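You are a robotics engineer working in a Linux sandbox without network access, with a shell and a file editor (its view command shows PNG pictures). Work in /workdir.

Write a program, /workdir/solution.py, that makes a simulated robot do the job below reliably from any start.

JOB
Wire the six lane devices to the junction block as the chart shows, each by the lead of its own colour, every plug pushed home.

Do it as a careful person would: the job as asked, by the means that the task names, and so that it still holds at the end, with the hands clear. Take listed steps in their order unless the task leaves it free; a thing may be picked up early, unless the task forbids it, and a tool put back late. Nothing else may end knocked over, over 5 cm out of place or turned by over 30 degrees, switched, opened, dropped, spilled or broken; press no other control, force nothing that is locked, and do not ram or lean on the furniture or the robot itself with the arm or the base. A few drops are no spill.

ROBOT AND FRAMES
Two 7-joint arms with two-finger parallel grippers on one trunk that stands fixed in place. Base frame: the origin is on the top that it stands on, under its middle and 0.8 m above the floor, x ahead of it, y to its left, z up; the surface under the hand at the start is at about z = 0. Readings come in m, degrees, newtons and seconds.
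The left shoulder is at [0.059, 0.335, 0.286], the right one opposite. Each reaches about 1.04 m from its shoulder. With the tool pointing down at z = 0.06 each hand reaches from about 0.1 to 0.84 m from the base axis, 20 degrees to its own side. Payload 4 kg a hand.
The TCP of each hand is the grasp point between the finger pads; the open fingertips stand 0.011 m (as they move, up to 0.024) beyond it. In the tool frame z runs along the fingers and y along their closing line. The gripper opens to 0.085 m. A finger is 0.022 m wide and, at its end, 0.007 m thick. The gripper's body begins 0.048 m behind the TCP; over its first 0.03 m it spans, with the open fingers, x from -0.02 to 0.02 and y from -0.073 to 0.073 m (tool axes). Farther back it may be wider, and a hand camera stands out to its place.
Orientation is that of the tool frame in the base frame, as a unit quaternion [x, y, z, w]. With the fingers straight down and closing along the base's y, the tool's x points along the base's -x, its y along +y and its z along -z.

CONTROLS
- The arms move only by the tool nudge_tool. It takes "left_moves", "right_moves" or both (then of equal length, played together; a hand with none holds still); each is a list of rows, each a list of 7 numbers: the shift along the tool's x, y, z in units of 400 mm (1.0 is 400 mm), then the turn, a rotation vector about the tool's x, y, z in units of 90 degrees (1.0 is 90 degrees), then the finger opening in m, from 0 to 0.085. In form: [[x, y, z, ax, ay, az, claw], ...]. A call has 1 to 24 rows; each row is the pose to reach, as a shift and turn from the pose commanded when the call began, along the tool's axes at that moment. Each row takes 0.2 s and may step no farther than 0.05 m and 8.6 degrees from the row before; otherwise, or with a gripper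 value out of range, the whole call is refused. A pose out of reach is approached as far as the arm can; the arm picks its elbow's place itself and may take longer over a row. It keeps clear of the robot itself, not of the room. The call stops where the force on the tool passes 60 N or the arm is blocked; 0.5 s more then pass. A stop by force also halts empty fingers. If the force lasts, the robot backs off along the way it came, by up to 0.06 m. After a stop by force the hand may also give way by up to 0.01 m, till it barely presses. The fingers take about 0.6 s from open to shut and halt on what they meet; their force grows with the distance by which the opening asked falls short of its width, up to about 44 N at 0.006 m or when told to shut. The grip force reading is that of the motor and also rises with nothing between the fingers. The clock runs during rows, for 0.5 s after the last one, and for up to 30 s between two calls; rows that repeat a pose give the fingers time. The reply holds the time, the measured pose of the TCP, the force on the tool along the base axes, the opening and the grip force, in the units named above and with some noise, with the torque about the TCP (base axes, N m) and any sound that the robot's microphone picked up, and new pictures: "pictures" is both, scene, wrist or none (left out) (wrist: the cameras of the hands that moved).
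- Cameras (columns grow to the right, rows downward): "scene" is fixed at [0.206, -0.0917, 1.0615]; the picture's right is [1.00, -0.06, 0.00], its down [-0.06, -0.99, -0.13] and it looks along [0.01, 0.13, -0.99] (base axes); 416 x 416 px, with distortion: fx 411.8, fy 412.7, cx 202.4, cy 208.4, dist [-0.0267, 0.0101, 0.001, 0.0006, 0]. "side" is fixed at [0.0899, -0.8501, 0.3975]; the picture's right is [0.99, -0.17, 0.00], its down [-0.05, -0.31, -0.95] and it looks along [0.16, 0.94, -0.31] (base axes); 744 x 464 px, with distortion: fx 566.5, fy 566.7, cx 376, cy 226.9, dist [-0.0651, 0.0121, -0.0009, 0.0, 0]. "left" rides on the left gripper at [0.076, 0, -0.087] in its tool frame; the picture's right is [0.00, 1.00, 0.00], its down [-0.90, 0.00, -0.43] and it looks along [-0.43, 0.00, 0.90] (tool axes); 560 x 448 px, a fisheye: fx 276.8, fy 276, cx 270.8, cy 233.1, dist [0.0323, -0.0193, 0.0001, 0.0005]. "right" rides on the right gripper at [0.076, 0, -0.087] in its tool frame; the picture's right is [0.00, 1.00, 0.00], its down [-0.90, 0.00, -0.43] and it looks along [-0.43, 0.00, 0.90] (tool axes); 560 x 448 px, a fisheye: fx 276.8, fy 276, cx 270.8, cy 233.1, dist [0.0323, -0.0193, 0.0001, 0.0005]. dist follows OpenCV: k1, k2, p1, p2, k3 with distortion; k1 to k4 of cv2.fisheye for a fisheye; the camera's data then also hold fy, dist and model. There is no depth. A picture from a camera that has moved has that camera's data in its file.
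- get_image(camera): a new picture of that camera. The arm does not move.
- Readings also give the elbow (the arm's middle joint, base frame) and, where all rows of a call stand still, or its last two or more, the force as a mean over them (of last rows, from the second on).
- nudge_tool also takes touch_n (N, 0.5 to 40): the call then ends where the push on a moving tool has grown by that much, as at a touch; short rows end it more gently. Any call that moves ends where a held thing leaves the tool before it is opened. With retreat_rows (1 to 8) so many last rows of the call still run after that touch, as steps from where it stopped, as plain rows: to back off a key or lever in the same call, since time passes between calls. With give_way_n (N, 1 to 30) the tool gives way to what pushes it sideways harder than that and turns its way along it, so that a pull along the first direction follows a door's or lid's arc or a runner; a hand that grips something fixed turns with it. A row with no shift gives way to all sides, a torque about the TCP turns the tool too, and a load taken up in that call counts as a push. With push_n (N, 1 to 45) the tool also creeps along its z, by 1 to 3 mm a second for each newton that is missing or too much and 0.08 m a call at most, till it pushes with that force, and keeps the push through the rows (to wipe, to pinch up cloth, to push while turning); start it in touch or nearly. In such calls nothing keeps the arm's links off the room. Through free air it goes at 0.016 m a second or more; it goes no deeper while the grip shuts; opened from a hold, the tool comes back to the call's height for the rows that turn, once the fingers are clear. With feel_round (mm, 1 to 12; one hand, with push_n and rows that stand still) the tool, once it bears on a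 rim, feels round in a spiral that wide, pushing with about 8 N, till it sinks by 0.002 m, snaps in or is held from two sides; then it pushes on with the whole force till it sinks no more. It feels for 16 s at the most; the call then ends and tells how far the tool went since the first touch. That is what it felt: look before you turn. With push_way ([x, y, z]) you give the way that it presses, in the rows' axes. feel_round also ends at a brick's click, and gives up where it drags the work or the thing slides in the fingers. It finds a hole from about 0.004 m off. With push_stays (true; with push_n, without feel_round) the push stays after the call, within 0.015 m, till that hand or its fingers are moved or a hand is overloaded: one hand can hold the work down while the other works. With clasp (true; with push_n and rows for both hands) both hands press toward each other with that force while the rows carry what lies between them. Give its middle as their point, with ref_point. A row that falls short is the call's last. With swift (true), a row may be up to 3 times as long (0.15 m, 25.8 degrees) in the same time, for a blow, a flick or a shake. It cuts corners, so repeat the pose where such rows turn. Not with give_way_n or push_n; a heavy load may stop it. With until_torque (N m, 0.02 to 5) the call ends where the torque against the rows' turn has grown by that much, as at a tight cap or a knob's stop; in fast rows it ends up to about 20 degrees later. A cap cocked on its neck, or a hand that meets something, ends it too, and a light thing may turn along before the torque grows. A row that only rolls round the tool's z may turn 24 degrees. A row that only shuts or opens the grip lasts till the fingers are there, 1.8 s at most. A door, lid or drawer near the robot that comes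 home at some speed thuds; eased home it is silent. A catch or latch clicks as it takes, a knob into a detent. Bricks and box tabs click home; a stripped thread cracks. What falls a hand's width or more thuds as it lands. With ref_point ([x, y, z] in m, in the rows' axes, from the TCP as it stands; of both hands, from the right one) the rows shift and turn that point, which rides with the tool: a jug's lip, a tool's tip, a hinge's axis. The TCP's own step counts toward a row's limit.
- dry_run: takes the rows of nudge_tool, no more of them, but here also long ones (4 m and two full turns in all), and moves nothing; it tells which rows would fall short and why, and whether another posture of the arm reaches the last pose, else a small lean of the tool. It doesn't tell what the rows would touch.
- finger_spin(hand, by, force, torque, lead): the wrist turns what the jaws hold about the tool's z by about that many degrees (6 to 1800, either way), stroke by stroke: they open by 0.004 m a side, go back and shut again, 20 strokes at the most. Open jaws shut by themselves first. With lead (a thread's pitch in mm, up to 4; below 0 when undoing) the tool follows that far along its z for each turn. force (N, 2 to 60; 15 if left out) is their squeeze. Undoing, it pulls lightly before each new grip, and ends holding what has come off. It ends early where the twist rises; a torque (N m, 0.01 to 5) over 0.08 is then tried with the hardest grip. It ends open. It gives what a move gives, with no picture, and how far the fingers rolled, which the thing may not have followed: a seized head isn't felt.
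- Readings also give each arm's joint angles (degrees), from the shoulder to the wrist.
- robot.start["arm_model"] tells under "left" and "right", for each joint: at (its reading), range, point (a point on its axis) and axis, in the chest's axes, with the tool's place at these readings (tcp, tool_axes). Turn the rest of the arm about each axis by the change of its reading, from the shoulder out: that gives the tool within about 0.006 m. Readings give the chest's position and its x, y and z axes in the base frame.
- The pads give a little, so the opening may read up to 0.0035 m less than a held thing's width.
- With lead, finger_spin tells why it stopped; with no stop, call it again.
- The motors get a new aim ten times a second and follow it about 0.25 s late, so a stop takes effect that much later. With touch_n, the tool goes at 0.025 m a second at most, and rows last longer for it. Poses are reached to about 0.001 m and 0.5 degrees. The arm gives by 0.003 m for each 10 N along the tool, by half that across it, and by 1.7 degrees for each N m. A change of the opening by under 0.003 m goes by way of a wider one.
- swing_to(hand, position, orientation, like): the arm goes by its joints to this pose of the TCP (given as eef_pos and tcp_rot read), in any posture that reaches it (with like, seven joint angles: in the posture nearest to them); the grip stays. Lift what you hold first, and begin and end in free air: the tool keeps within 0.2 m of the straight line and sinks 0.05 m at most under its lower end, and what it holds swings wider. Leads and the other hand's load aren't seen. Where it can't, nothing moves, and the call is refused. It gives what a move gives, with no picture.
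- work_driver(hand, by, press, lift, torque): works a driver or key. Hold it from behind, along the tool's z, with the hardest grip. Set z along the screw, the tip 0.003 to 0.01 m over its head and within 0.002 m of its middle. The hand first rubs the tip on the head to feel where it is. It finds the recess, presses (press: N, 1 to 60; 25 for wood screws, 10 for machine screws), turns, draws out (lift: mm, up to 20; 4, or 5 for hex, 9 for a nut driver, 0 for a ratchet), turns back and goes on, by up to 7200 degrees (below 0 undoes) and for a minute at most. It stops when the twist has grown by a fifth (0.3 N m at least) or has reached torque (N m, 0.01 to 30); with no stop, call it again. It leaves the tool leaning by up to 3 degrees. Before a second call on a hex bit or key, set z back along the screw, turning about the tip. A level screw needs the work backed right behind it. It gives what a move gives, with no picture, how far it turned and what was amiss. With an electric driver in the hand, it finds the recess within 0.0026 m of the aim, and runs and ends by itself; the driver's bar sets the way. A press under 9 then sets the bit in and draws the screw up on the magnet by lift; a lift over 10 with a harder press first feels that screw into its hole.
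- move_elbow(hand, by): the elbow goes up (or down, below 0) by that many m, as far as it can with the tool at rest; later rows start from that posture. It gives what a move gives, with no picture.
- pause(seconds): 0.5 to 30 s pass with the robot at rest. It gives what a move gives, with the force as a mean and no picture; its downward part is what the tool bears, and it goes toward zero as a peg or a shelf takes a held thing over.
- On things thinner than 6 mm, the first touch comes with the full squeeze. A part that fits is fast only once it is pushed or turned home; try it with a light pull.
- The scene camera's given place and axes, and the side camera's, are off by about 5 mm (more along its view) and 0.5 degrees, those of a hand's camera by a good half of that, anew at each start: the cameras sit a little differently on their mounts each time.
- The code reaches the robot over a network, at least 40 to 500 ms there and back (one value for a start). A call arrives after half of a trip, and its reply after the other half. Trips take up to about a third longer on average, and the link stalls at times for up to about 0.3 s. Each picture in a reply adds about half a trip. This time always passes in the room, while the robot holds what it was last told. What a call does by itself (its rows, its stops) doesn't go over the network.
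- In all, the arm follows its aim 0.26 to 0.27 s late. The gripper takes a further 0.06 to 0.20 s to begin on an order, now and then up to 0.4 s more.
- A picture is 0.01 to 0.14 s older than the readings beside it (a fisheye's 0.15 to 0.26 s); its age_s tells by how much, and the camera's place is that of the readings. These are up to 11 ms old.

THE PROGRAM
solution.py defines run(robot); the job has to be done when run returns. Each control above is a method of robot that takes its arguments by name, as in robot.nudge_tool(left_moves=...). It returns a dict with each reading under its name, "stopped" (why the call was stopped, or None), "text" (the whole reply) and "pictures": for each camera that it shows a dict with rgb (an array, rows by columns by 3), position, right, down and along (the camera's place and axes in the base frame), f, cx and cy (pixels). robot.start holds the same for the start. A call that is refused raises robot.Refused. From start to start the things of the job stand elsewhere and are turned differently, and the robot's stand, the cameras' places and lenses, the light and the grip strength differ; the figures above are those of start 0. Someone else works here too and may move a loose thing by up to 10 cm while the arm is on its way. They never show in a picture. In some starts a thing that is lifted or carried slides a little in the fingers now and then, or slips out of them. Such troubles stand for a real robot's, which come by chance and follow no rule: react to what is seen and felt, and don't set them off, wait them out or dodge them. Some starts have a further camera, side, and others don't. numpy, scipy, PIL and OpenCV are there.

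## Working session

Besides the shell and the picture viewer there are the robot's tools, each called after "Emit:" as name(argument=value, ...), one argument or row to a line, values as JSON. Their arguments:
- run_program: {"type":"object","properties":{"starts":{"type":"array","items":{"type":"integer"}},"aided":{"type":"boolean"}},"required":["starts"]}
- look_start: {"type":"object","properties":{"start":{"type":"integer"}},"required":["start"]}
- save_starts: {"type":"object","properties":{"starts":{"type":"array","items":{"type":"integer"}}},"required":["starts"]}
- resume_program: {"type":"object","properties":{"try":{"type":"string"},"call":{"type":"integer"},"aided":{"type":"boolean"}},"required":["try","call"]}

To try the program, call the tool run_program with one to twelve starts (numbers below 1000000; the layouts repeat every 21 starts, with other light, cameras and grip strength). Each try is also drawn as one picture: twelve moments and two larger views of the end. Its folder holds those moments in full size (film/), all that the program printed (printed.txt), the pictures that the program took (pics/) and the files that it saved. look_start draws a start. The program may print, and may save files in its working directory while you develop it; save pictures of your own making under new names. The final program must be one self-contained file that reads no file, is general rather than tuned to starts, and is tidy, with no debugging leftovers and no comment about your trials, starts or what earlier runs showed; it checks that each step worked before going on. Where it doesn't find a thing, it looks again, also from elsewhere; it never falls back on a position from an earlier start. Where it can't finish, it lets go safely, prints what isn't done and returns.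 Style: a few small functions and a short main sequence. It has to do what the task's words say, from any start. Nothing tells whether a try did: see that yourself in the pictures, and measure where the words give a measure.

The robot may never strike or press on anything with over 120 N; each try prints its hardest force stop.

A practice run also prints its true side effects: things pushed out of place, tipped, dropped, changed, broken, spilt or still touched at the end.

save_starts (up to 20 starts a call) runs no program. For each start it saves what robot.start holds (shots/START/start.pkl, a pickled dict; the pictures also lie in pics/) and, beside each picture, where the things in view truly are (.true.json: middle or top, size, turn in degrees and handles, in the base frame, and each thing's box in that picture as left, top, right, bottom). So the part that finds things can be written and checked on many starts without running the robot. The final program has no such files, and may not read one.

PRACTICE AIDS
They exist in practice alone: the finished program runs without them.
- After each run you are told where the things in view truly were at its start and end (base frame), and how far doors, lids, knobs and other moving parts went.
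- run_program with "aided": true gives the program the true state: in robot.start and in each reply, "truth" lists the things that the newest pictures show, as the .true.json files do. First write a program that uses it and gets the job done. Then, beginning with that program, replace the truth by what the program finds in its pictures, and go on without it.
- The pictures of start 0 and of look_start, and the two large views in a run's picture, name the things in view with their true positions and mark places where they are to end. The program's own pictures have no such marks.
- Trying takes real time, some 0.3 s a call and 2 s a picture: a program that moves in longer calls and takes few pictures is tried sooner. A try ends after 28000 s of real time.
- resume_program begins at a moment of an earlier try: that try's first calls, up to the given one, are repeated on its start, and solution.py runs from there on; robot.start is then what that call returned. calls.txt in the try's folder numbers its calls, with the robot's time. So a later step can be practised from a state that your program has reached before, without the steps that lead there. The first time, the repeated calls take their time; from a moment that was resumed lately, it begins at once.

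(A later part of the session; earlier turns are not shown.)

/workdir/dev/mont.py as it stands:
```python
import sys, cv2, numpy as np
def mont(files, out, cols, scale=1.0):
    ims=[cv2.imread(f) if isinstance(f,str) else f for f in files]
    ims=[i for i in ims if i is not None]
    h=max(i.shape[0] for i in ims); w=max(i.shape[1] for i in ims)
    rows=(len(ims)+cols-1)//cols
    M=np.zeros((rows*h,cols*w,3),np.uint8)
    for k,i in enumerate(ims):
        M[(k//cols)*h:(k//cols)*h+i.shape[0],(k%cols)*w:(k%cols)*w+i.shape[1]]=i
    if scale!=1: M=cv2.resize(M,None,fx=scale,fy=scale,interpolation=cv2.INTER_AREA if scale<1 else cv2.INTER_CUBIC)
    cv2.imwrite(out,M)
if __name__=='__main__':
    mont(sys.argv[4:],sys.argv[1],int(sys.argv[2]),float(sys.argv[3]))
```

View /tmp/m1.png

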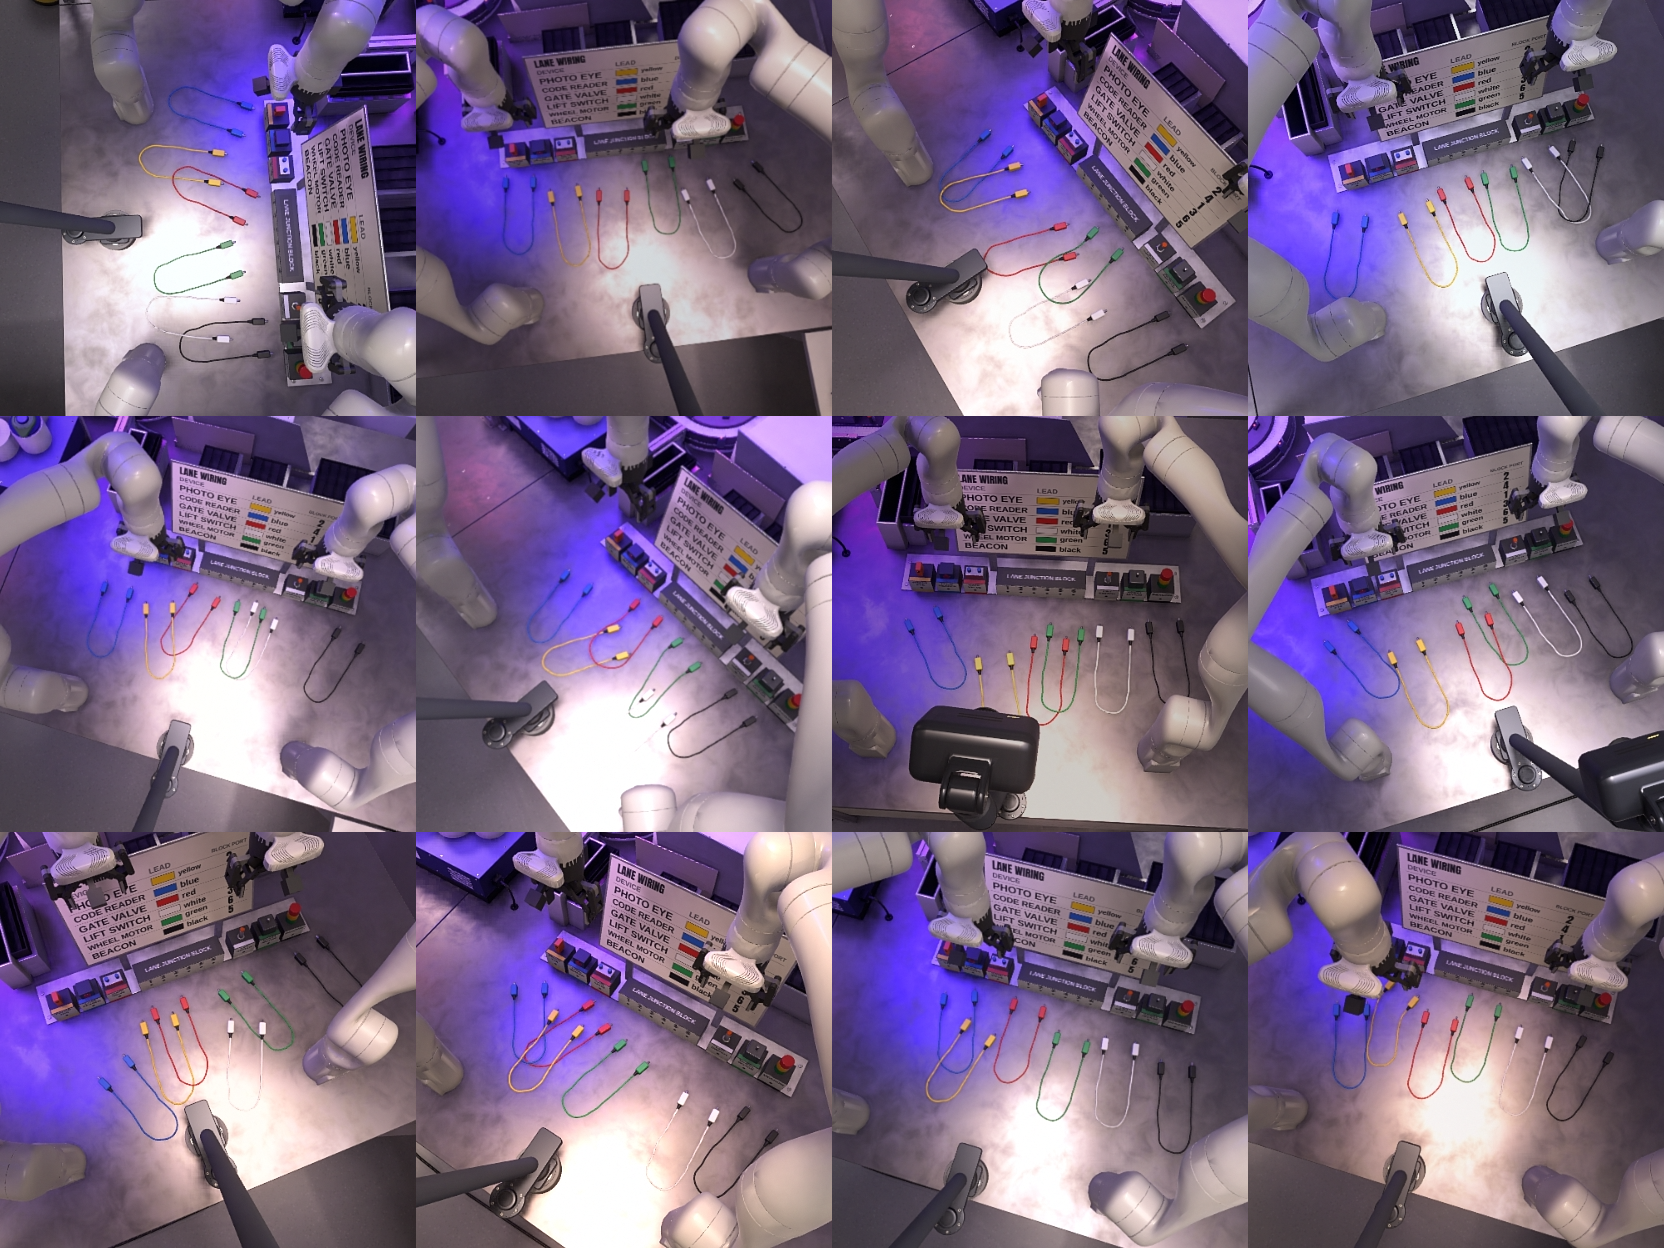

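View /tmp/m2.png

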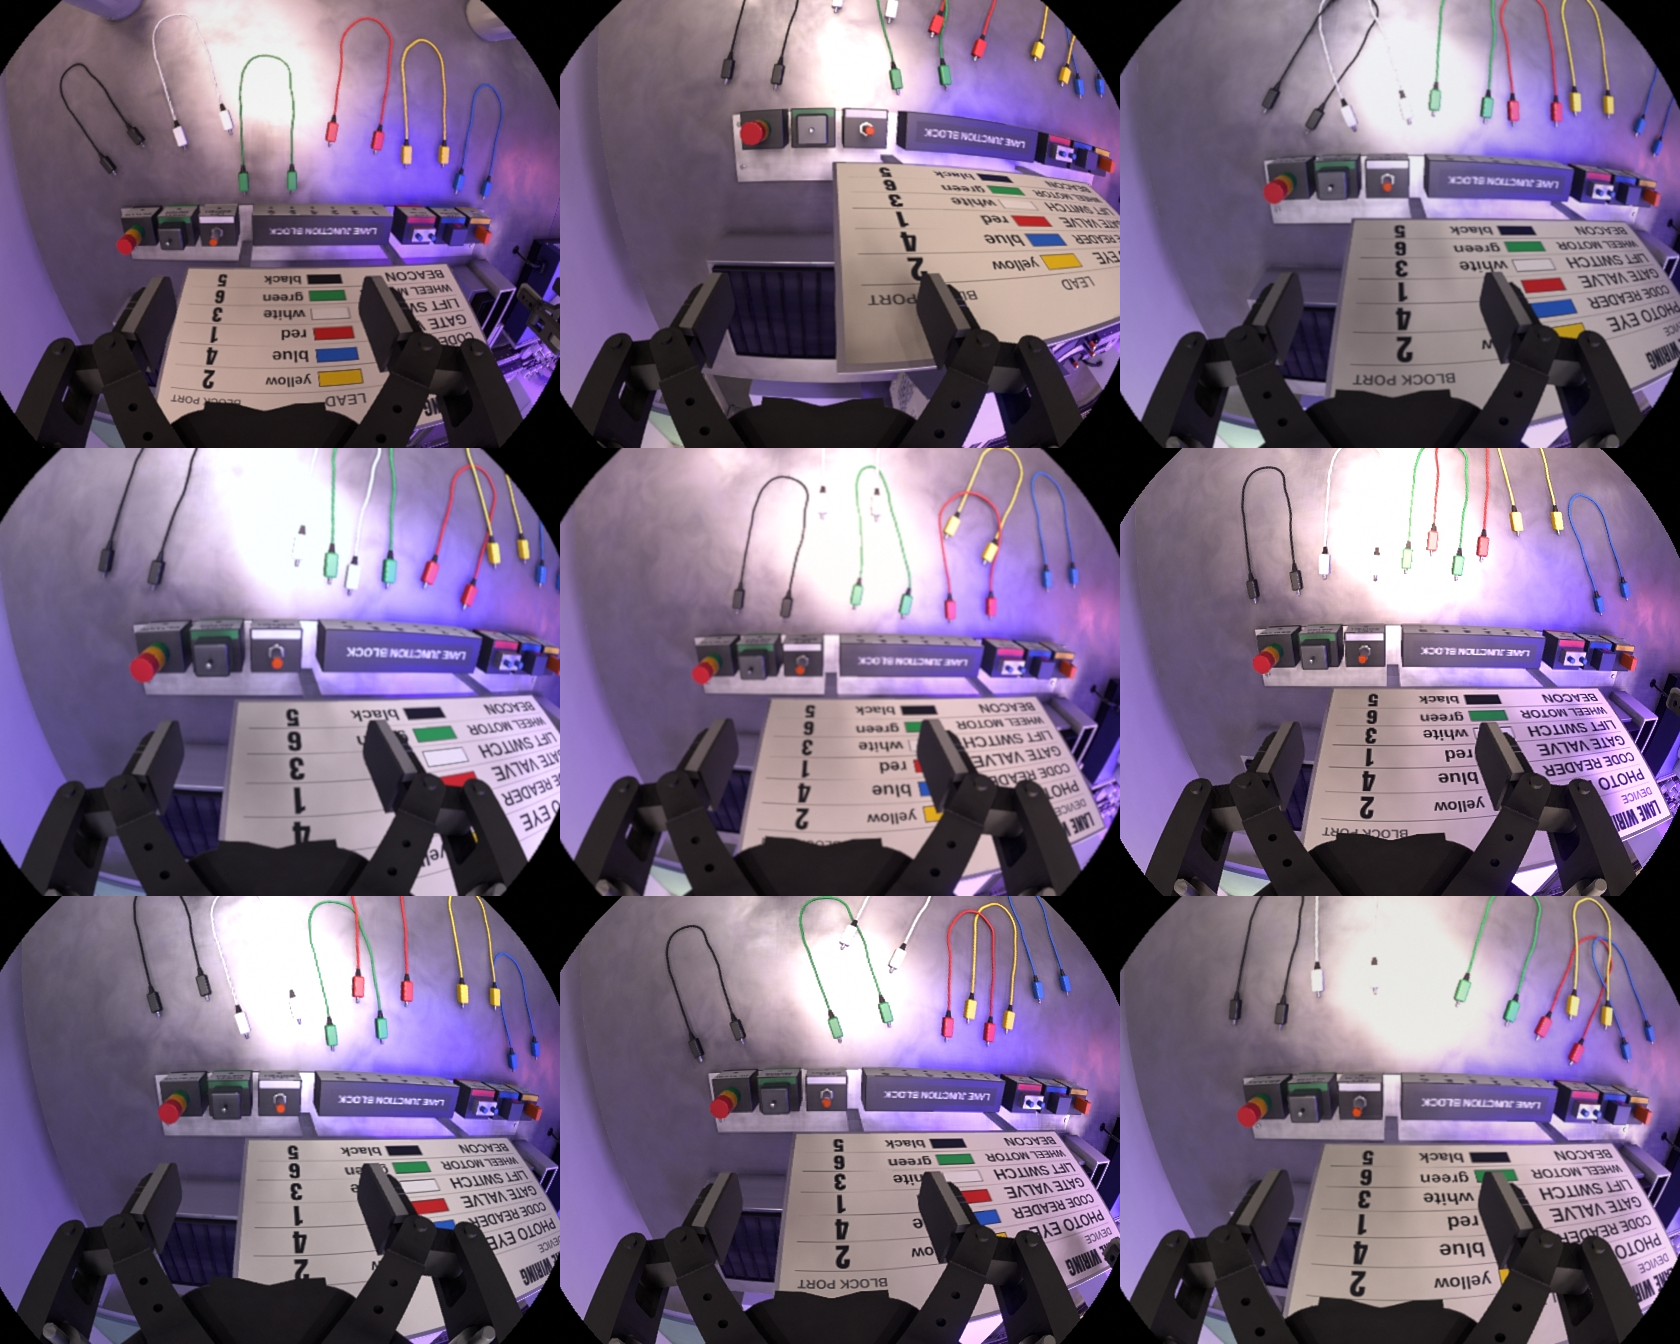

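```bash
cd /workdir; python3 dev/mont.py /tmp/m1.png 3 1.25 $(for i in 12 13 14 15 16 17 18 19 20; do echo shots/$i/pics/000_scene.png; done)
python3 dev/mont.py /tmp/m2.png 2 1 $(for i in 1 2 3 4 5 6; do echo shots/$i/pics/000_side.png; done)
python3 - <<'E'
import json,glob
for i in range(21):
    T={}
    for f in glob.glob(f'/workdir/shots/{i}/pics/*.true.json'):
        for t in json.load(open(f))['things']:
            T[(t['name'],tuple(t['centre']))]=t
    print(i, '; '.join(f"{k[0][:3]} {k[1][0]:.3f} {k[1][1]:.3f} {k[1][2]:.3f} {t['yaw']+90:.0f}"+('' if t['tilt']==90 else f" T{t['tilt']}") for k,t in sorted(T.items(),key=lambda kv:-kv[0][1][1]) if 'plug' in k[0]), set(k[0] for k in T if 'plug' not in k[0] and 'lead' not in k[0]))
E
```

```text
0 blu 0.355 0.316 0.008 -23; blu 0.323 0.242 0.008 -23; yel 0.271 0.190 0.008 -11; yel 0.255 0.111 0.008 -11; red 0.350 0.078 0.008 -28; red 0.312 0.008 0.008 -28; gre 0.275 -0.052 0.008 14; gre 0.295 -0.130 0.008 15; whi 0.275 -0.192 0.008 -7; whi 0.251 -0.285 0.008 -6 set()
1 blu 0.405 0.366 0.008 -6; blu 0.397 0.286 0.008 -6; yel 0.348 0.238 0.008 5; yel 0.355 0.158 0.008 5; red 0.335 0.102 0.008 -7; red 0.325 0.023 0.008 -7; gre 0.408 -0.040 0.008 1; gre 0.409 -0.120 0.008 1; whi 0.307 -0.145 0.008 16; whi 0.328 -0.222 0.008 16 set()
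2 blu 0.263 0.307 0.008 13; blu 0.286 0.230 0.008 16; yel 0.276 0.183 0.008 -18 T89; yel 0.247 0.109 0.008 -20; red 0.278 -0.021 0.008 -19; gre 0.335 -0.081 0.008 11; red 0.252 -0.096 0.008 -19; gre 0.350 -0.160 0.008 11; whi 0.236 -0.168 0.008 -9; whi 0.223 -0.246 0.008 -9 set()
3 blu 0.335 0.350 0.008 -23; blu 0.303 0.277 0.008 -23; yel 0.281 0.179 0.008 8; yel 0.292 0.099 0.008 8; red 0.315 0.062 0.008 6; red 0.324 -0.018 0.008 6; gre 0.324 -0.062 0.008 -4; gre 0.318 -0.141 0.008 -4; whi 0.332 -0.184 0.008 15; whi 0.342 -0.267 0.009 20 T88 set()
4 blu 0.380 0.340 0.008 1; blu 0.382 0.260 0.008 1; yel 0.350 0.198 0.008 18; yel 0.374 0.122 0.008 16; red 0.448 0.079 0.008 -17; red 0.425 0.002 0.008 -17; gre 0.430 -0.062 0.008 -1; whi 0.442 -0.112 0.008 -6; gre 0.429 -0.141 0.008 -2; whi 0.407 -0.181 0.008 -8 set()
5 blu 0.304 0.258 0.008 15; blu 0.324 0.181 0.008 15; red 0.391 0.058 0.008 9; yel 0.299 0.043 0.008 -24; red 0.403 -0.021 0.008 9; yel 0.266 -0.030 0.008 -24; gre 0.399 -0.099 0.008 -9; whi 0.245 -0.151 0.008 -1 T89; gre 0.387 -0.178 0.008 -9; whi 0.244 -0.231 0.008 -1 set()
6 blu 0.348 0.292 0.008 30; blu 0.388 0.222 0.008 30; yel 0.253 0.105 0.008 12; yel 0.270 0.026 0.008 12; red 0.318 -0.029 0.008 -3; gre 0.352 -0.068 0.008 -5; red 0.315 -0.109 0.008 -4; gre 0.345 -0.148 0.008 -5; whi 0.355 -0.195 0.008 -3; whi 0.351 -0.275 0.008 -3 set()
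7 blu 0.364 0.370 0.008 26; blu 0.399 0.298 0.008 26; yel 0.288 0.222 0.008 8; yel 0.300 0.143 0.008 8; red 0.315 0.034 0.008 3; gre 0.377 -0.005 0.008 9; red 0.318 -0.046 0.008 1; gre 0.393 -0.083 0.008 10; whi 0.355 -0.137 0.008 16; whi 0.377 -0.214 0.008 16 set()
8 blu 0.204 0.187 0.008 24; blu 0.235 0.113 0.008 18; yel 0.302 0.050 0.008 -5; red 0.328 0.013 0.008 0; yel 0.294 -0.029 0.008 -4; red 0.328 -0.068 0.008 0; whi 0.227 -0.154 0.008 -24; gre 0.312 -0.171 0.008 18; whi 0.194 -0.227 0.008 -24; gre 0.337 -0.247 0.008 18 set()
9 blu 0.334 0.324 0.008 37; blu 0.380 0.259 0.008 33; yel 0.326 0.194 0.009 4 T88; red 0.400 0.136 0.008 -22; yel 0.323 0.116 0.008 -5; red 0.366 0.064 0.008 -23; gre 0.348 0.007 0.008 -16; gre 0.326 -0.070 0.008 -16; whi 0.311 -0.193 0.008 1; whi 0.313 -0.273 0.008 1 set()
10 blu 0.410 0.206 0.008 9; blu 0.441 0.129 0.008 17; yel 0.358 0.126 0.008 -14; yel 0.334 0.051 0.008 -17; red 0.448 0.021 0.008 0; red 0.448 -0.059 0.008 0; gre 0.389 -0.114 0.008 -2; gre 0.387 -0.194 0.008 -2; whi 0.409 -0.239 0.008 5; whi 0.416 -0.319 0.008 5 set()
11 blu 0.336 0.296 0.008 16; blu 0.358 0.219 0.008 16; yel 0.443 0.182 0.008 -22; yel 0.413 0.108 0.008 -22; red 0.382 0.064 0.008 2; red 0.383 -0.015 0.008 2; gre 0.457 -0.036 0.008 -1; gre 0.452 -0.115 0.008 0; whi 0.410 -0.183 0.008 -2; whi 0.407 -0.263 0.008 -2 set()
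12 blu 0.247 0.134 0.008 -23; yel 0.330 0.089 0.008 -25; blu 0.216 0.060 0.008 -23; yel 0.296 0.016 0.008 -25; red 0.332 -0.041 0.008 4; red 0.337 -0.121 0.008 4; gre 0.319 -0.162 0.008 1; whi 0.307 -0.207 0.008 -1; gre 0.325 -0.242 0.008 0; whi 0.306 -0.287 0.008 -1 set()
13 blu 0.328 0.253 0.008 -34; blu 0.284 0.187 0.008 -34; yel 0.370 0.128 0.008 6; yel 0.379 0.049 0.008 6; red 0.323 0.012 0.008 8; red 0.334 -0.068 0.008 8; gre 0.390 -0.119 0.008 1; whi 0.281 -0.161 0.008 -9; gre 0.392 -0.199 0.008 1; whi 0.264 -0.239 0.008 -10 set()
14 blu 0.334 0.234 0.008 -14; yel 0.396 0.184 0.008 17; blu 0.315 0.157 0.008 -15; yel 0.420 0.107 0.008 17; red 0.391 0.063 0.008 -2; red 0.389 -0.017 0.008 -2; gre 0.427 -0.058 0.008 -3; gre 0.424 -0.138 0.008 -3; whi 0.415 -0.186 0.008 22; whi 0.444 -0.260 0.008 22 set()
15 blu 0.373 0.352 0.008 -39; blu 0.323 0.290 0.008 -39; yel 0.342 0.158 0.008 -22; red 0.420 0.105 0.008 -8; yel 0.313 0.083 0.008 -20; red 0.409 0.026 0.008 -8; gre 0.390 -0.024 0.008 -1; gre 0.388 -0.104 0.008 -1; whi 0.433 -0.140 0.008 5; whi 0.441 -0.220 0.008 5 set()
16 blu 0.356 0.323 0.008 -15; blu 0.335 0.246 0.008 -15; yel 0.346 0.119 0.008 5; red 0.423 0.057 0.008 2; yel 0.353 0.038 0.008 9; gre 0.453 0.015 0.008 -4; red 0.445 -0.021 0.008 1; gre 0.440 -0.064 0.008 -4; whi 0.429 -0.195 0.008 11; whi 0.451 -0.272 0.008 12 set()
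17 blu 0.320 0.291 0.008 21; blu 0.349 0.216 0.008 21; yel 0.355 0.144 0.008 7; yel 0.365 0.064 0.008 7; red 0.397 0.010 0.008 3; gre 0.332 -0.053 0.008 2; red 0.399 -0.070 0.008 3; gre 0.333 -0.133 0.008 1; whi 0.393 -0.231 0.008 -6; whi 0.385 -0.311 0.008 -6 set()
18 blu 0.362 0.295 0.008 -21; blu 0.333 0.221 0.008 -21; yel 0.331 0.130 0.008 13; yel 0.349 0.052 0.008 11; red 0.372 0.003 0.008 -19; red 0.347 -0.073 0.008 -18; gre 0.375 -0.123 0.008 6; gre 0.384 -0.202 0.008 6; whi 0.366 -0.241 0.008 -7; whi 0.356 -0.321 0.008 -7 set()
19 blu 0.296 0.271 0.008 20; blu 0.324 0.196 0.008 21; yel 0.271 0.139 0.008 16; red 0.328 0.110 0.008 11; yel 0.270 0.063 0.008 19; red 0.356 0.033 0.008 11; gre 0.337 -0.013 0.008 15; whi 0.238 -0.063 0.008 -13; gre 0.358 -0.091 0.008 15; whi 0.221 -0.141 0.008 -13 set()
20 blu 0.407 0.318 0.008 -5; blu 0.400 0.238 0.008 -5; yel 0.407 0.146 0.008 -10; yel 0.392 0.067 0.008 -10; red 0.340 0.020 0.008 16; red 0.362 -0.057 0.008 16; gre 0.377 -0.096 0.008 1; whi 0.289 -0.175 0.008 8; gre 0.379 -0.176 0.008 1; whi 0.299 -0.255 0.008 6 set()
```

View /tmp/m1.png

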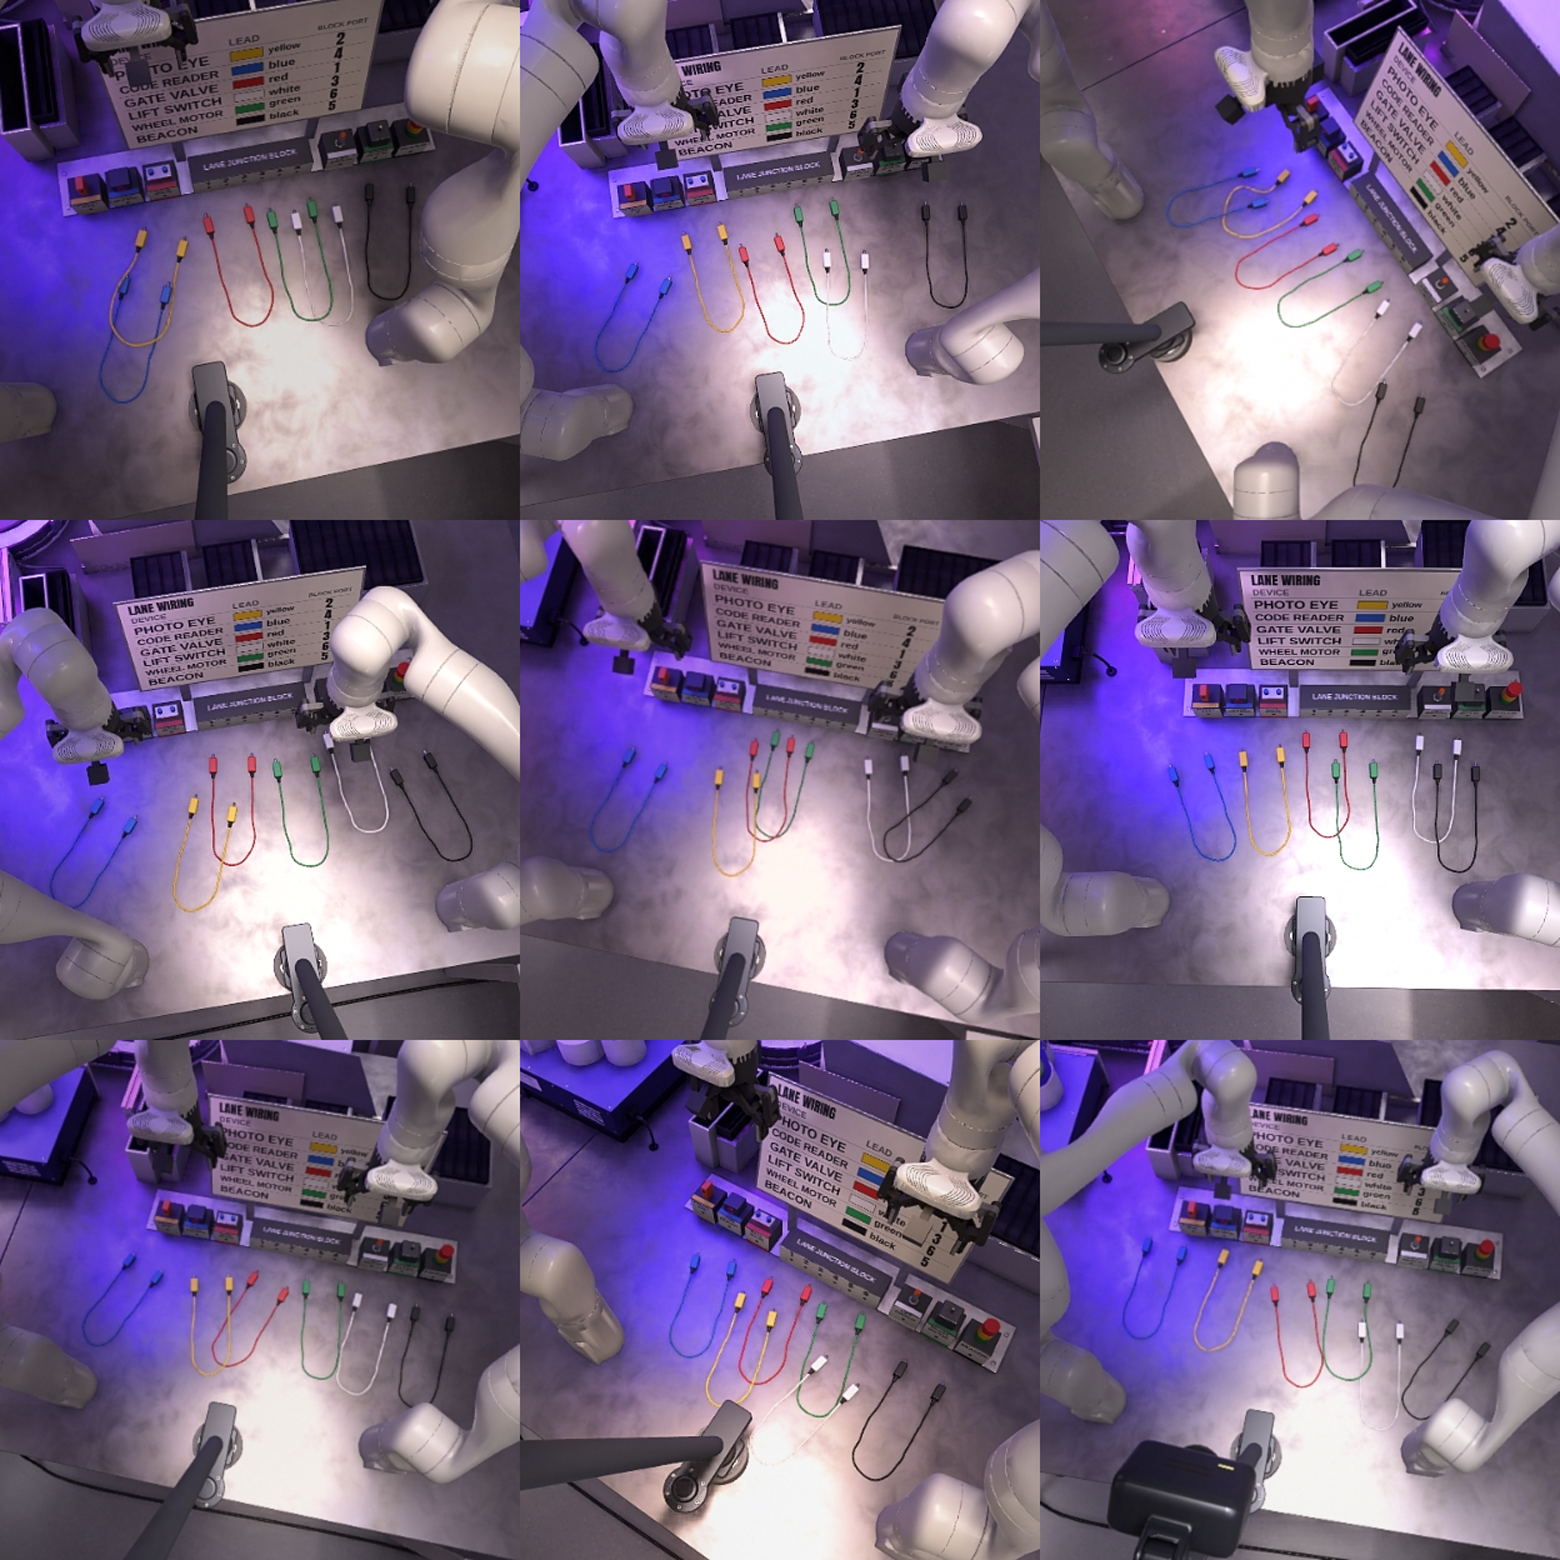

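View /tmp/m2.png

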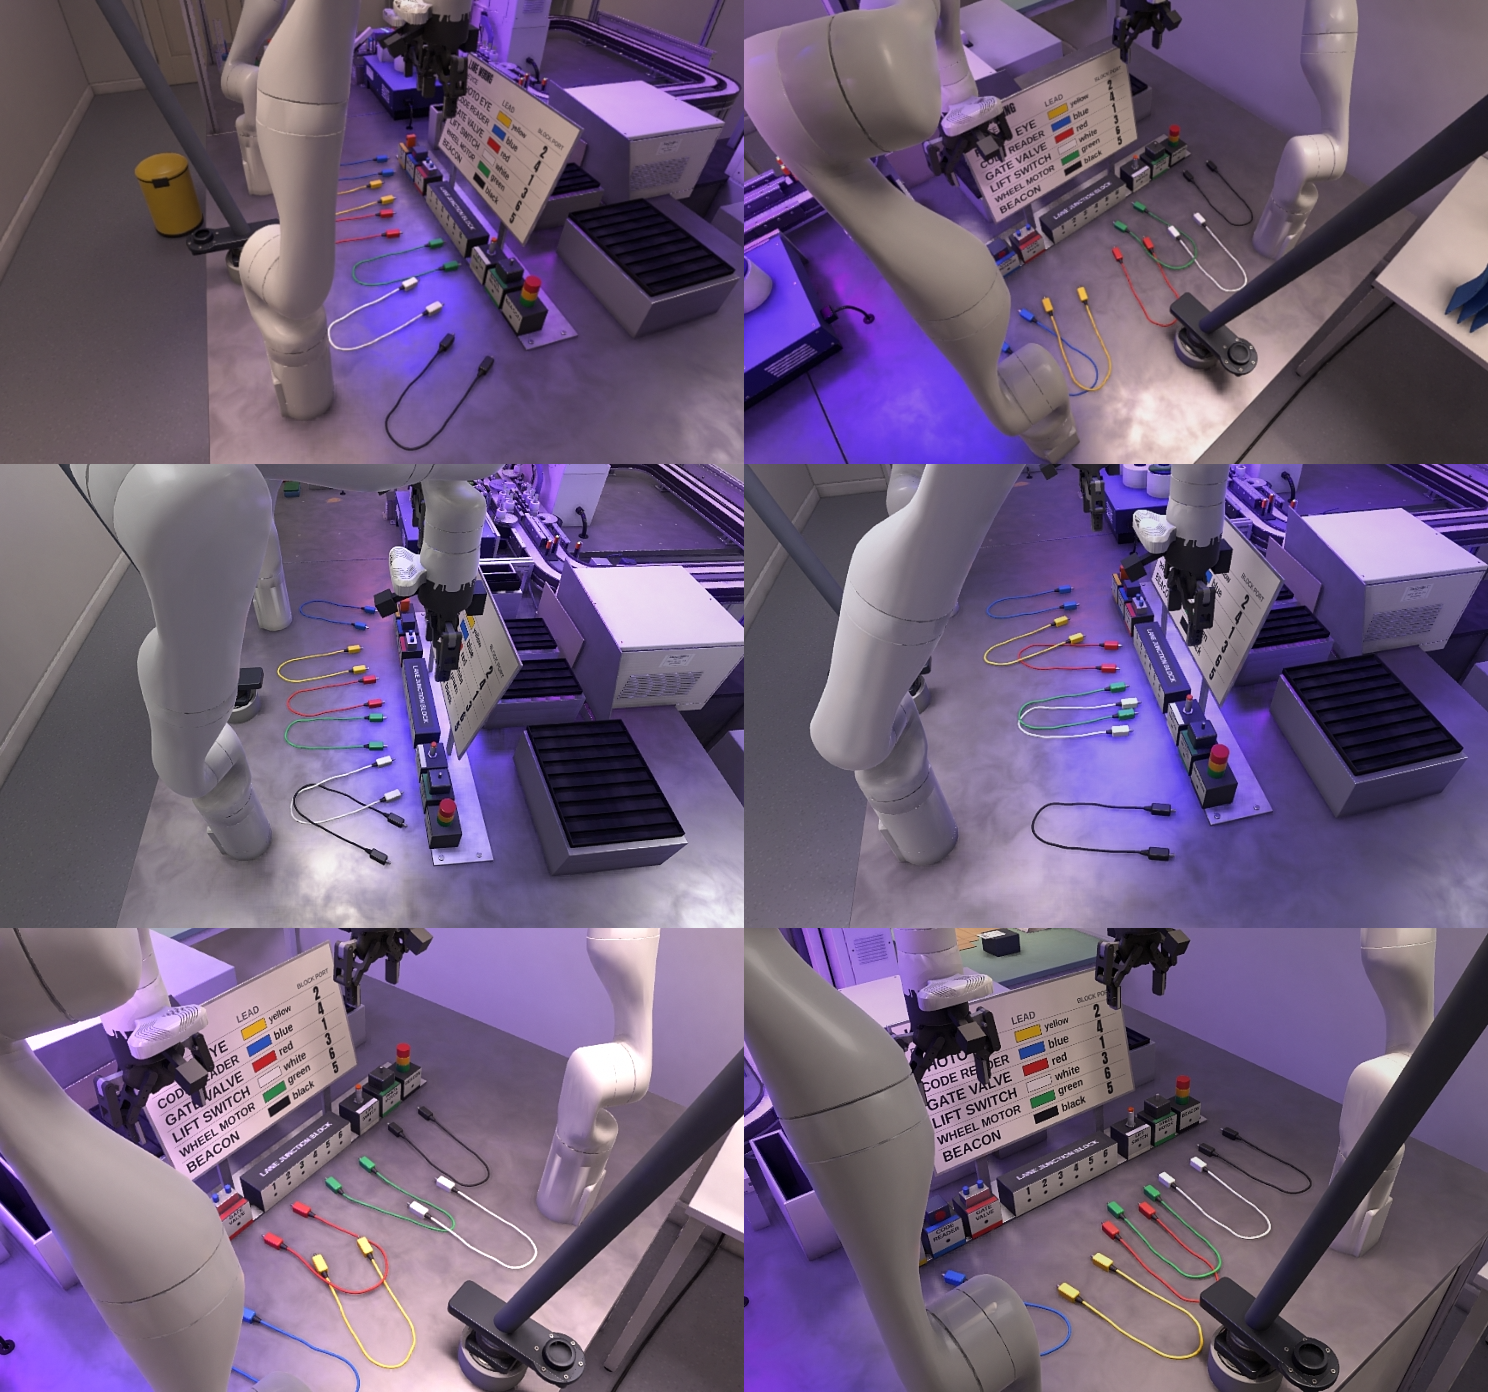

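```bash
cd /workdir; cat > dev/cam.py <<'E'
import numpy as np, cv2, json, pickle
def load(path):
    d=json.load(open(path.replace('.png','.json')))
    d={k:(np.array(v) if isinstance(v,list) else v) for k,v in d.items()}
    d['rgb']=cv2.imread(path)[:,:,::-1].copy()
    return d
def axes(p): return np.array([p['right'],p['down'],p['along']],float)
def project(p,P):
    P=np.asarray(P,float); c=(P-p['position'])@axes(p).T
    k=p['dist']
    if p['model']=='fisheye':
        r=np.hypot(c[...,0],c[...,1])+1e-12; t=np.arctan2(r,c[...,2]); t2=t*t
        s=t*(1+t2*(k[0]+t2*(k[1]+t2*(k[2]+t2*k[3]))))/r
        x,y=c[...,0]*s,c[...,1]*s
    else:
        a,b=c[...,0]/c[...,2],c[...,1]/c[...,2]; r2=a*a+b*b
        s=1+r2*(k[0]+r2*(k[1]+r2*k[4]))
        x=a*s+2*k[2]*a*b+k[3]*(r2+2*a*a); y=b*s+k[2]*(r2+2*b*b)+2*k[3]*a*b
    return np.stack([p['f']*x+p['cx'],p['fy']*y+p['cy']],-1)
def ray(p,uv):
    uv=np.asarray(uv,float); x=(uv[...,0]-p['cx'])/p['f']; y=(uv[...,1]-p['cy'])/p['fy']; k=p['dist']
    if p['model']=='fisheye':
        d=np.hypot(x,y)+1e-12; t=d.copy()
        for _ in range(12):
            t2=t*t; t=d/(1+t2*(k[0]+t2*(k[1]+t2*(k[2]+t2*k[3]))))
        c=np.stack([x/d*np.sin(t),y/d*np.sin(t),np.cos(t)],-1)
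    else:
        a,b=x.copy(),y.copy()
        for _ in range(10):
            r2=a*a+b*b; s=1+r2*(k[0]+r2*(k[1]+r2*k[4]))
            a,b=(x-2*k[2]*a*b-k[3]*(r2+2*a*a))/s,(y-k[2]*(r2+2*b*b)-2*k[3]*a*b)/s
        c=np.stack([a,b,np.ones_like(a)],-1); c/=np.linalg.norm(c,axis=-1,keepdims=True)
    return c@axes(p)
def onz(p,uv,z):
    d=ray(p,uv); return p['position']+d*((z-p['position'][2])/d[...,2])[...,None]
def rect(p,o,u,v,nu,nv,interp=cv2.INTER_CUBIC):
    g=np.asarray(o)+np.arange(nu)[None,:,None]*np.asarray(u)+np.arange(nv)[:,None,None]*np.asarray(v)
    m=project(p,g).astype(np.float32)
    return cv2.remap(p['rgb'],m[...,0],m[...,1],interp)
def tri(obs):
    A=np.zeros((3,3));b=np.zeros(3)
    for p,uv in obs:
        d=ray(p,np.array(uv,float)); M=np.eye(3)-np.outer(d,d); A+=M; b+=M@p['position']
    return np.linalg.solve(A,b)
def save(path,rgb): cv2.imwrite(path,np.ascontiguousarray(rgb[:,:,::-1]))
E
python3 - <<'E'
import sys; sys.path.insert(0,'/workdir/dev')
from cam import *
from mont import mont
ims=[]
for s in [0,2,4,6,8,9,12,14]:
    d=pickle.load(open(f'/workdir/shots/{s}/start.pkl','rb'))
    im=rect(d['pictures']['scene'],[0.7,0.5,0.05],[0,-0.002,0],[-0.002,0,0],520,300).copy()
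    for x in np.arange(0.1,0.7,0.1): cv2.line(im,(0,int((0.7-x)/.002)),(520,int((0.7-x)/.002)),(0,255,0),1); cv2.putText(im,f'{x:.1f}',(0,int((0.7-x)/.002)),0,0.4,(255,255,0))
    cv2.line(im,(250,0),(250,300),(0,255,0),1)
    ims.append(im[:,:,::-1])
mont(ims,'/tmp/m1.png',3,1)
E
```

```text
(no output)
```

View /tmp/m1.png

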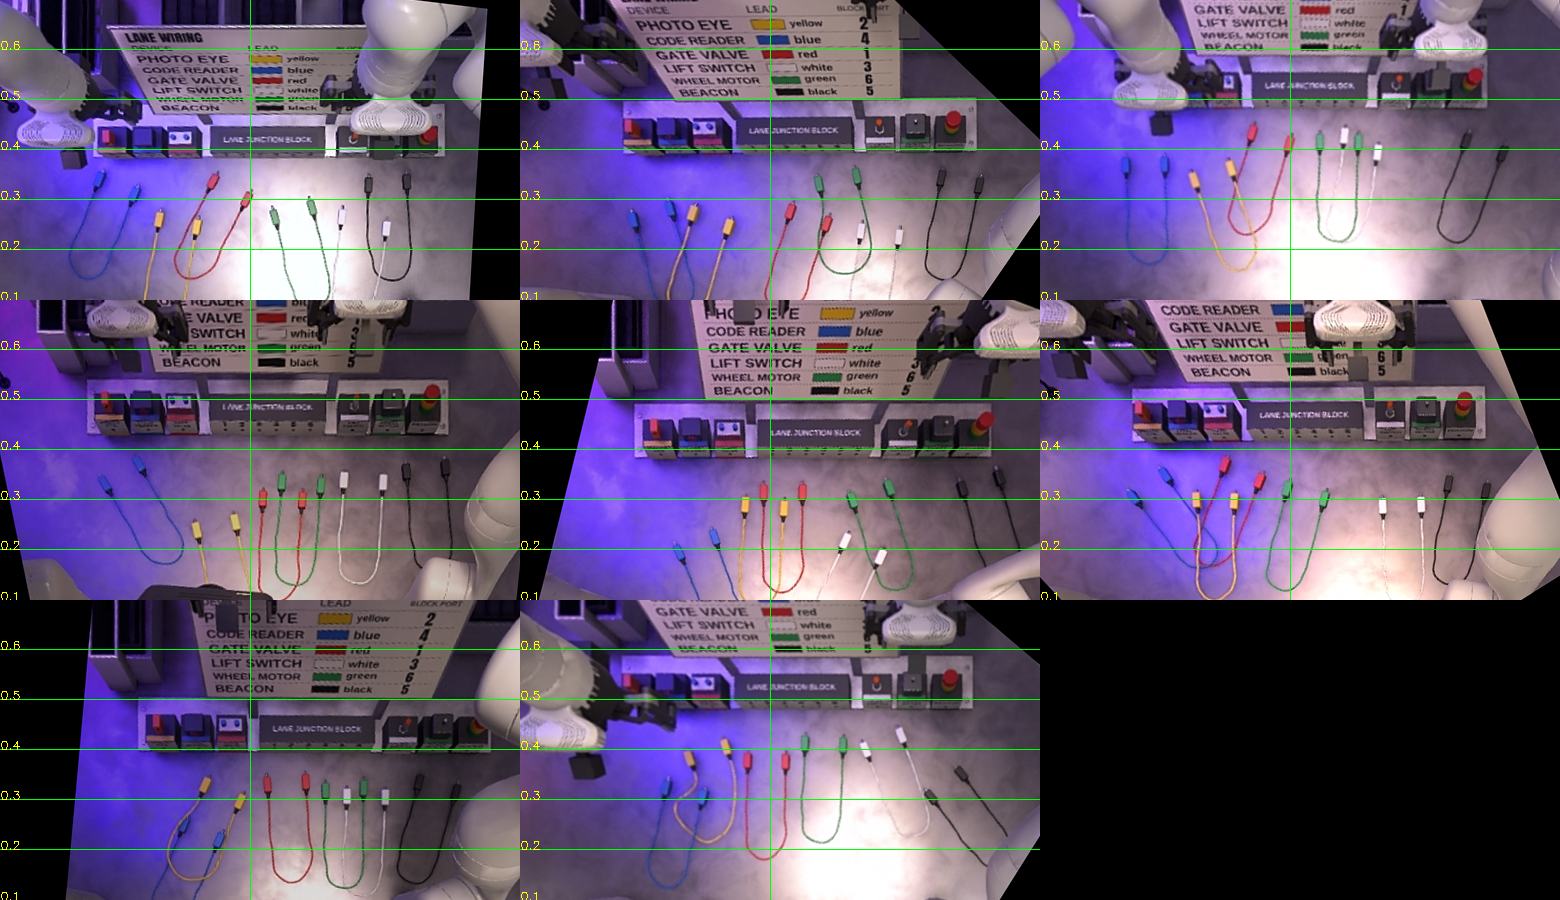

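```bash
cd /workdir; cat > dev/mv.py <<'E'
import numpy as np
from scipy.spatial.transform import Rotation as Rot
DOWN = Rot.from_quat([0,1,0,0])
def ori(yaw=0, lean=0):
    return Rot.from_euler('z',yaw,degrees=True)*Rot.from_euler('y',-lean,degrees=True)*DOWN
class R:
    def __init__(s, robot): s.r=robot; s.last=robot.start; s.grip={'left':0.085,'right':0.085}
    def pose(s,h): return np.array(s.last[h+'_eef_pos']), Rot.from_quat(s.last[h+'_tcp_rot'])
    def rows(s,h,p,q,g,n=None,step=0.045):
        p0,q0=s.pose(h); d=q0.inv().apply(np.array(p)-p0); w=(q0.inv()*q).as_rotvec(degrees=True)
        need=max(1,int(np.ceil(np.linalg.norm(d)/step)),int(np.ceil(np.linalg.norm(w)/8)))
        if n is None: return need
        return [[*(d*k/n/0.4),*(w*k/n/90),g] for k in range(1,n+1)]
    def go(s,tg,step=0.045,hold=0,**kw):
        n=max(s.rows(h,*t,step=step) for h,t in tg.items())
        a={h+'_moves':[[float(x) for x in r] for r in s.rows(h,*t,n=n)] for h,t in tg.items()}
        for k in a: a[k]+=[a[k][-1]]*hold
        s.last=s.r.nudge_tool(**a,**kw); return s.last
E
cat dev/mv.py > solution.py; cat >> solution.py <<'E'
def run(robot):
    r=R(robot)
    o=r.go({'left':([0.33,0.2,0.2],ori(),0.085),'right':([0.33,-0.2,0.2],ori(),0.085)},hold=1,pictures='both'); print(o['text'])
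    o=r.go({'left':([0.40,0.2,0.08],ori(0,20),0.085),'right':([0.40,-0.3,0.08],ori(0,20),0.085)},hold=1,pictures='wrist'); print(o['text'])
    o=r.go({'left':([0.44,0.12,0.06],ori(0,20),0.085),'right':([0.44,-0.22,0.06],ori(0,20),0.085)},hold=1,pictures='wrist'); print(o['text'])
    o=r.go({'left':([0.44,0.25,0.06],ori(0,20),0.03),'right':([0.44,-0.05,0.06],ori(0,20),0.03)},hold=1,pictures='wrist'); print(o['text'])
    o=r.go({'left':([0.44,0.25,0.04],ori(0,0),0.016),'right':([0.44,-0.1,0.04],ori(0,0),0.016)},hold=1,pictures='both'); print(o['text'])
    robot.get_image(camera='side')
E
```

```text
(no output)
```

Emit:
run_program(
  starts=[4],
)

```text
start 4: the program ran to its end; ended at 16 s after 6 calls; force stops 0; side effects: none; picture: runs/003_start4/film.png
truly, at the start (base frame, m): yellow lead middle [0.246, 0.123, 0.004]; yellow plug middle [0.35, 0.198, 0.008], turned -72.0 degrees; yellow plug middle [0.374, 0.122, 0.008], turned -74.0 degrees; blue lead middle [0.259, 0.298, 0.003]; blue plug middle [0.38, 0.34, 0.008], turned -89.0 degrees; blue plug middle [0.382, 0.26, 0.008], turned -89.0 degrees; red lead middle [0.32, 0.076, 0.003]; red plug middle [0.448, 0.079, 0.008], turned -107.0 degrees; red plug middle [0.425, 0.002, 0.008], turned -107.0 degrees; white lead middle [0.305, -0.124, 0.003]; white plug middle [0.442, -0.112, 0.008], turned -96.0 degrees; white plug middle [0.407, -0.181, 0.008], turned -98.0 degrees; green lead middle [0.307, -0.098, 0.004]; green plug middle [0.43, -0.062, 0.008], turned -91.0 degrees; green plug middle [0.429, -0.141, 0.008], turned -92.0 degrees; black lead middle [0.304, -0.362, 0.003]
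truly, at the end (base frame, m): yellow lead middle [0.246, 0.123, 0.004]; yellow plug middle [0.35, 0.198, 0.008], turned -72.0 degrees; yellow plug middle [0.374, 0.122, 0.008], turned -74.0 degrees; blue lead middle [0.259, 0.298, 0.003]; blue plug middle [0.38, 0.34, 0.008], turned -89.0 degrees; blue plug middle [0.382, 0.26, 0.008], turned -89.0 degrees; red lead middle [0.32, 0.076, 0.003]; red plug middle [0.448, 0.079, 0.008], turned -107.0 degrees; red plug middle [0.425, 0.002, 0.008], turned -107.0 degrees; white lead middle [0.305, -0.124, 0.003]; white plug middle [0.442, -0.112, 0.008], turned -96.0 degrees; white plug middle [0.407, -0.181, 0.008], turned -98.0 degrees; green lead middle [0.307, -0.098, 0.004]; green plug middle [0.43, -0.062, 0.008], turned -91.0 degrees; green plug middle [0.429, -0.141, 0.008], turned -92.0 degrees; black lead middle [0.304, -0.362, 0.003]
 [0.4394, 0.1209, 0.0592]
left_tcp_rot: [0.001, 0.984, -0.001, 0.176]
left_ft_force: [0.2, -0.1, -0.4]
left_torque: [-0.02, -0.03, -0.03]
left_gripper_width: 0.0849
left_grasp_force: 0.1
left_joint angles: [42.4, 32.3, 6.9, 125.8, 55.2, 10.0, 89.4]
left_elbow: [0.231, 0.1838, 0.6404]
right_eef_pos: [0.4397, -0.2202, 0.0574]
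right_tcp_rot: [0.0, 0.984, 0.0, 0.176]
right_ft_force: [0.0, -0.1, -0.5]
right_torque: [-0.04, 0.0, 0.03]
right_gripper_width: 0.0853
right_grasp_force: 0.1
right_joint angles: [8.1, 31.5, -18.0, 133.9, 101.2, 17.0, 59.0]
right_elbow: [0.2776, -0.3042, 0.6452]
left joints allow a turn about the tool's z of: [110.0, -360.0]
right joints allow a turn about the tool's z of: [240.0, -190.0]
chest position: [-0.0, 0.0, 0.286]
chest axes: [[1.0, 0.0, 0.0], [0.0, 1.0, 0.0], [0.0, 0.0, 1.0]]
t: 11.5
left_eef_pos: [0.4405, 0.249, 0.0594]
left_tcp_rot: [0.001, 0.984, -0.002, 0.176]
left_ft_force: [0.1, -0.7, -0.7]
left_torque: [0.04, -0.03, 0.02]
left_gripper_width: 0.0307
left_grasp_force: 0.1
left_joint angles: [38.2, 31.1, 29.5, 136.8, 65.7, -10.8, 98.2]
left_elbow: [0.2392, 0.2, 0.6465]
right_eef_pos: [0.442, -0.0495, 0.0597]
right_tcp_rot: [0.001, 0.985, -0.001, 0.174]
right_ft_force: [-0.3, 0.1, -0.4]
right_torque: [-0.03, 0.04, 0.01]
right_gripper_width: 0.0298
right_grasp_force: 0.1
right_joint angles: [26.8, 39.1, -26.4, 115.5, 69.1, 32.9, 72.8]
right_elbow: [0.2952, -0.2148, 0.6146]
left joints allow a turn about the tool's z of: [90.0, -360.0]
right joints allow a turn about the tool's z of: [360.0, -110.0]
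chest position: [-0.0, 0.0, 0.286]
chest axes: [[1.0, 0.0001, 0.0], [-0.0001, 1.0, 0.0], [0.0, 0.0, 1.0]]
t: 14.6
left_eef_pos: [0.44, 0.2513, 0.0417]
left_tcp_rot: [0.001, 1.0, 0.002, -0.002]
left_ft_force: [0.3, -0.2, 0.8]
left_torque: [0.01, -0.01, 0.03]
left_gripper_width: 0.0158
left_grasp_force: 0.1
left_joint angles: [-15.1, 42.6, -39.0, 116.0, 44.6, 37.6, 126.3]
left_elbow: [0.3277, 0.4099, 0.5995]
right_eef_pos: [0.4385, -0.0988, 0.0405]
right_tcp_rot: [-0.001, 1.0, 0.002, -0.003]
right_ft_force: [-0.5, 0.0, -0.4]
right_torque: [0.03, -0.01, -0.02]
right_gripper_width: 0.0155
right_grasp_force: 0.1
right_joint angles: [2.2, 49.9, -46.1, 105.1, 48.3, 47.0, 106.6]
right_elbow: [0.3784, -0.3241, 0.5605]
left joints allow a turn about the tool's z of: [70.0, -360.0]
right joints allow a turn about the tool's z of: [360.0, -80.0]
chest position: [-0.0, 0.0, 0.286]
chest axes: [[1.0, 0.0, 0.0], [0.0, 1.0, 0.0], [0.0, 0.0, 1.0]]
```

```bash
cd /workdir; ls runs/003_start4 runs/003_start4/pics | grep -v json | tr '\n' ' '; cat runs/003_start4/calls.txt | cut -c1-200; cd runs/003_start4/pics; python3 ../../../dev/mont.py /tmp/m1.png 3 1 $(ls *left.png *right.png | sort | tail -n 9)
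```

```text
runs/003_start4: calls.txt film film.png pics printed.txt solution.py  runs/003_start4/pics: 000_left.png 000_right.png 000_scene.png 000_side.png 001_left.png 001_right.png 001_scene.png 002_left.png 002_right.png 003_left.png 003_right.png 005_left.png 005_right.png 006_left.png 006_right.png 006_scene.png 007_side.png 1 2.0 s nudge_tool
2 7.0 s nudge_tool
3 9.1 s nudge_tool
4 11.5 s nudge_tool
5 14.6 s nudge_tool
6 15.6 s get_image
```

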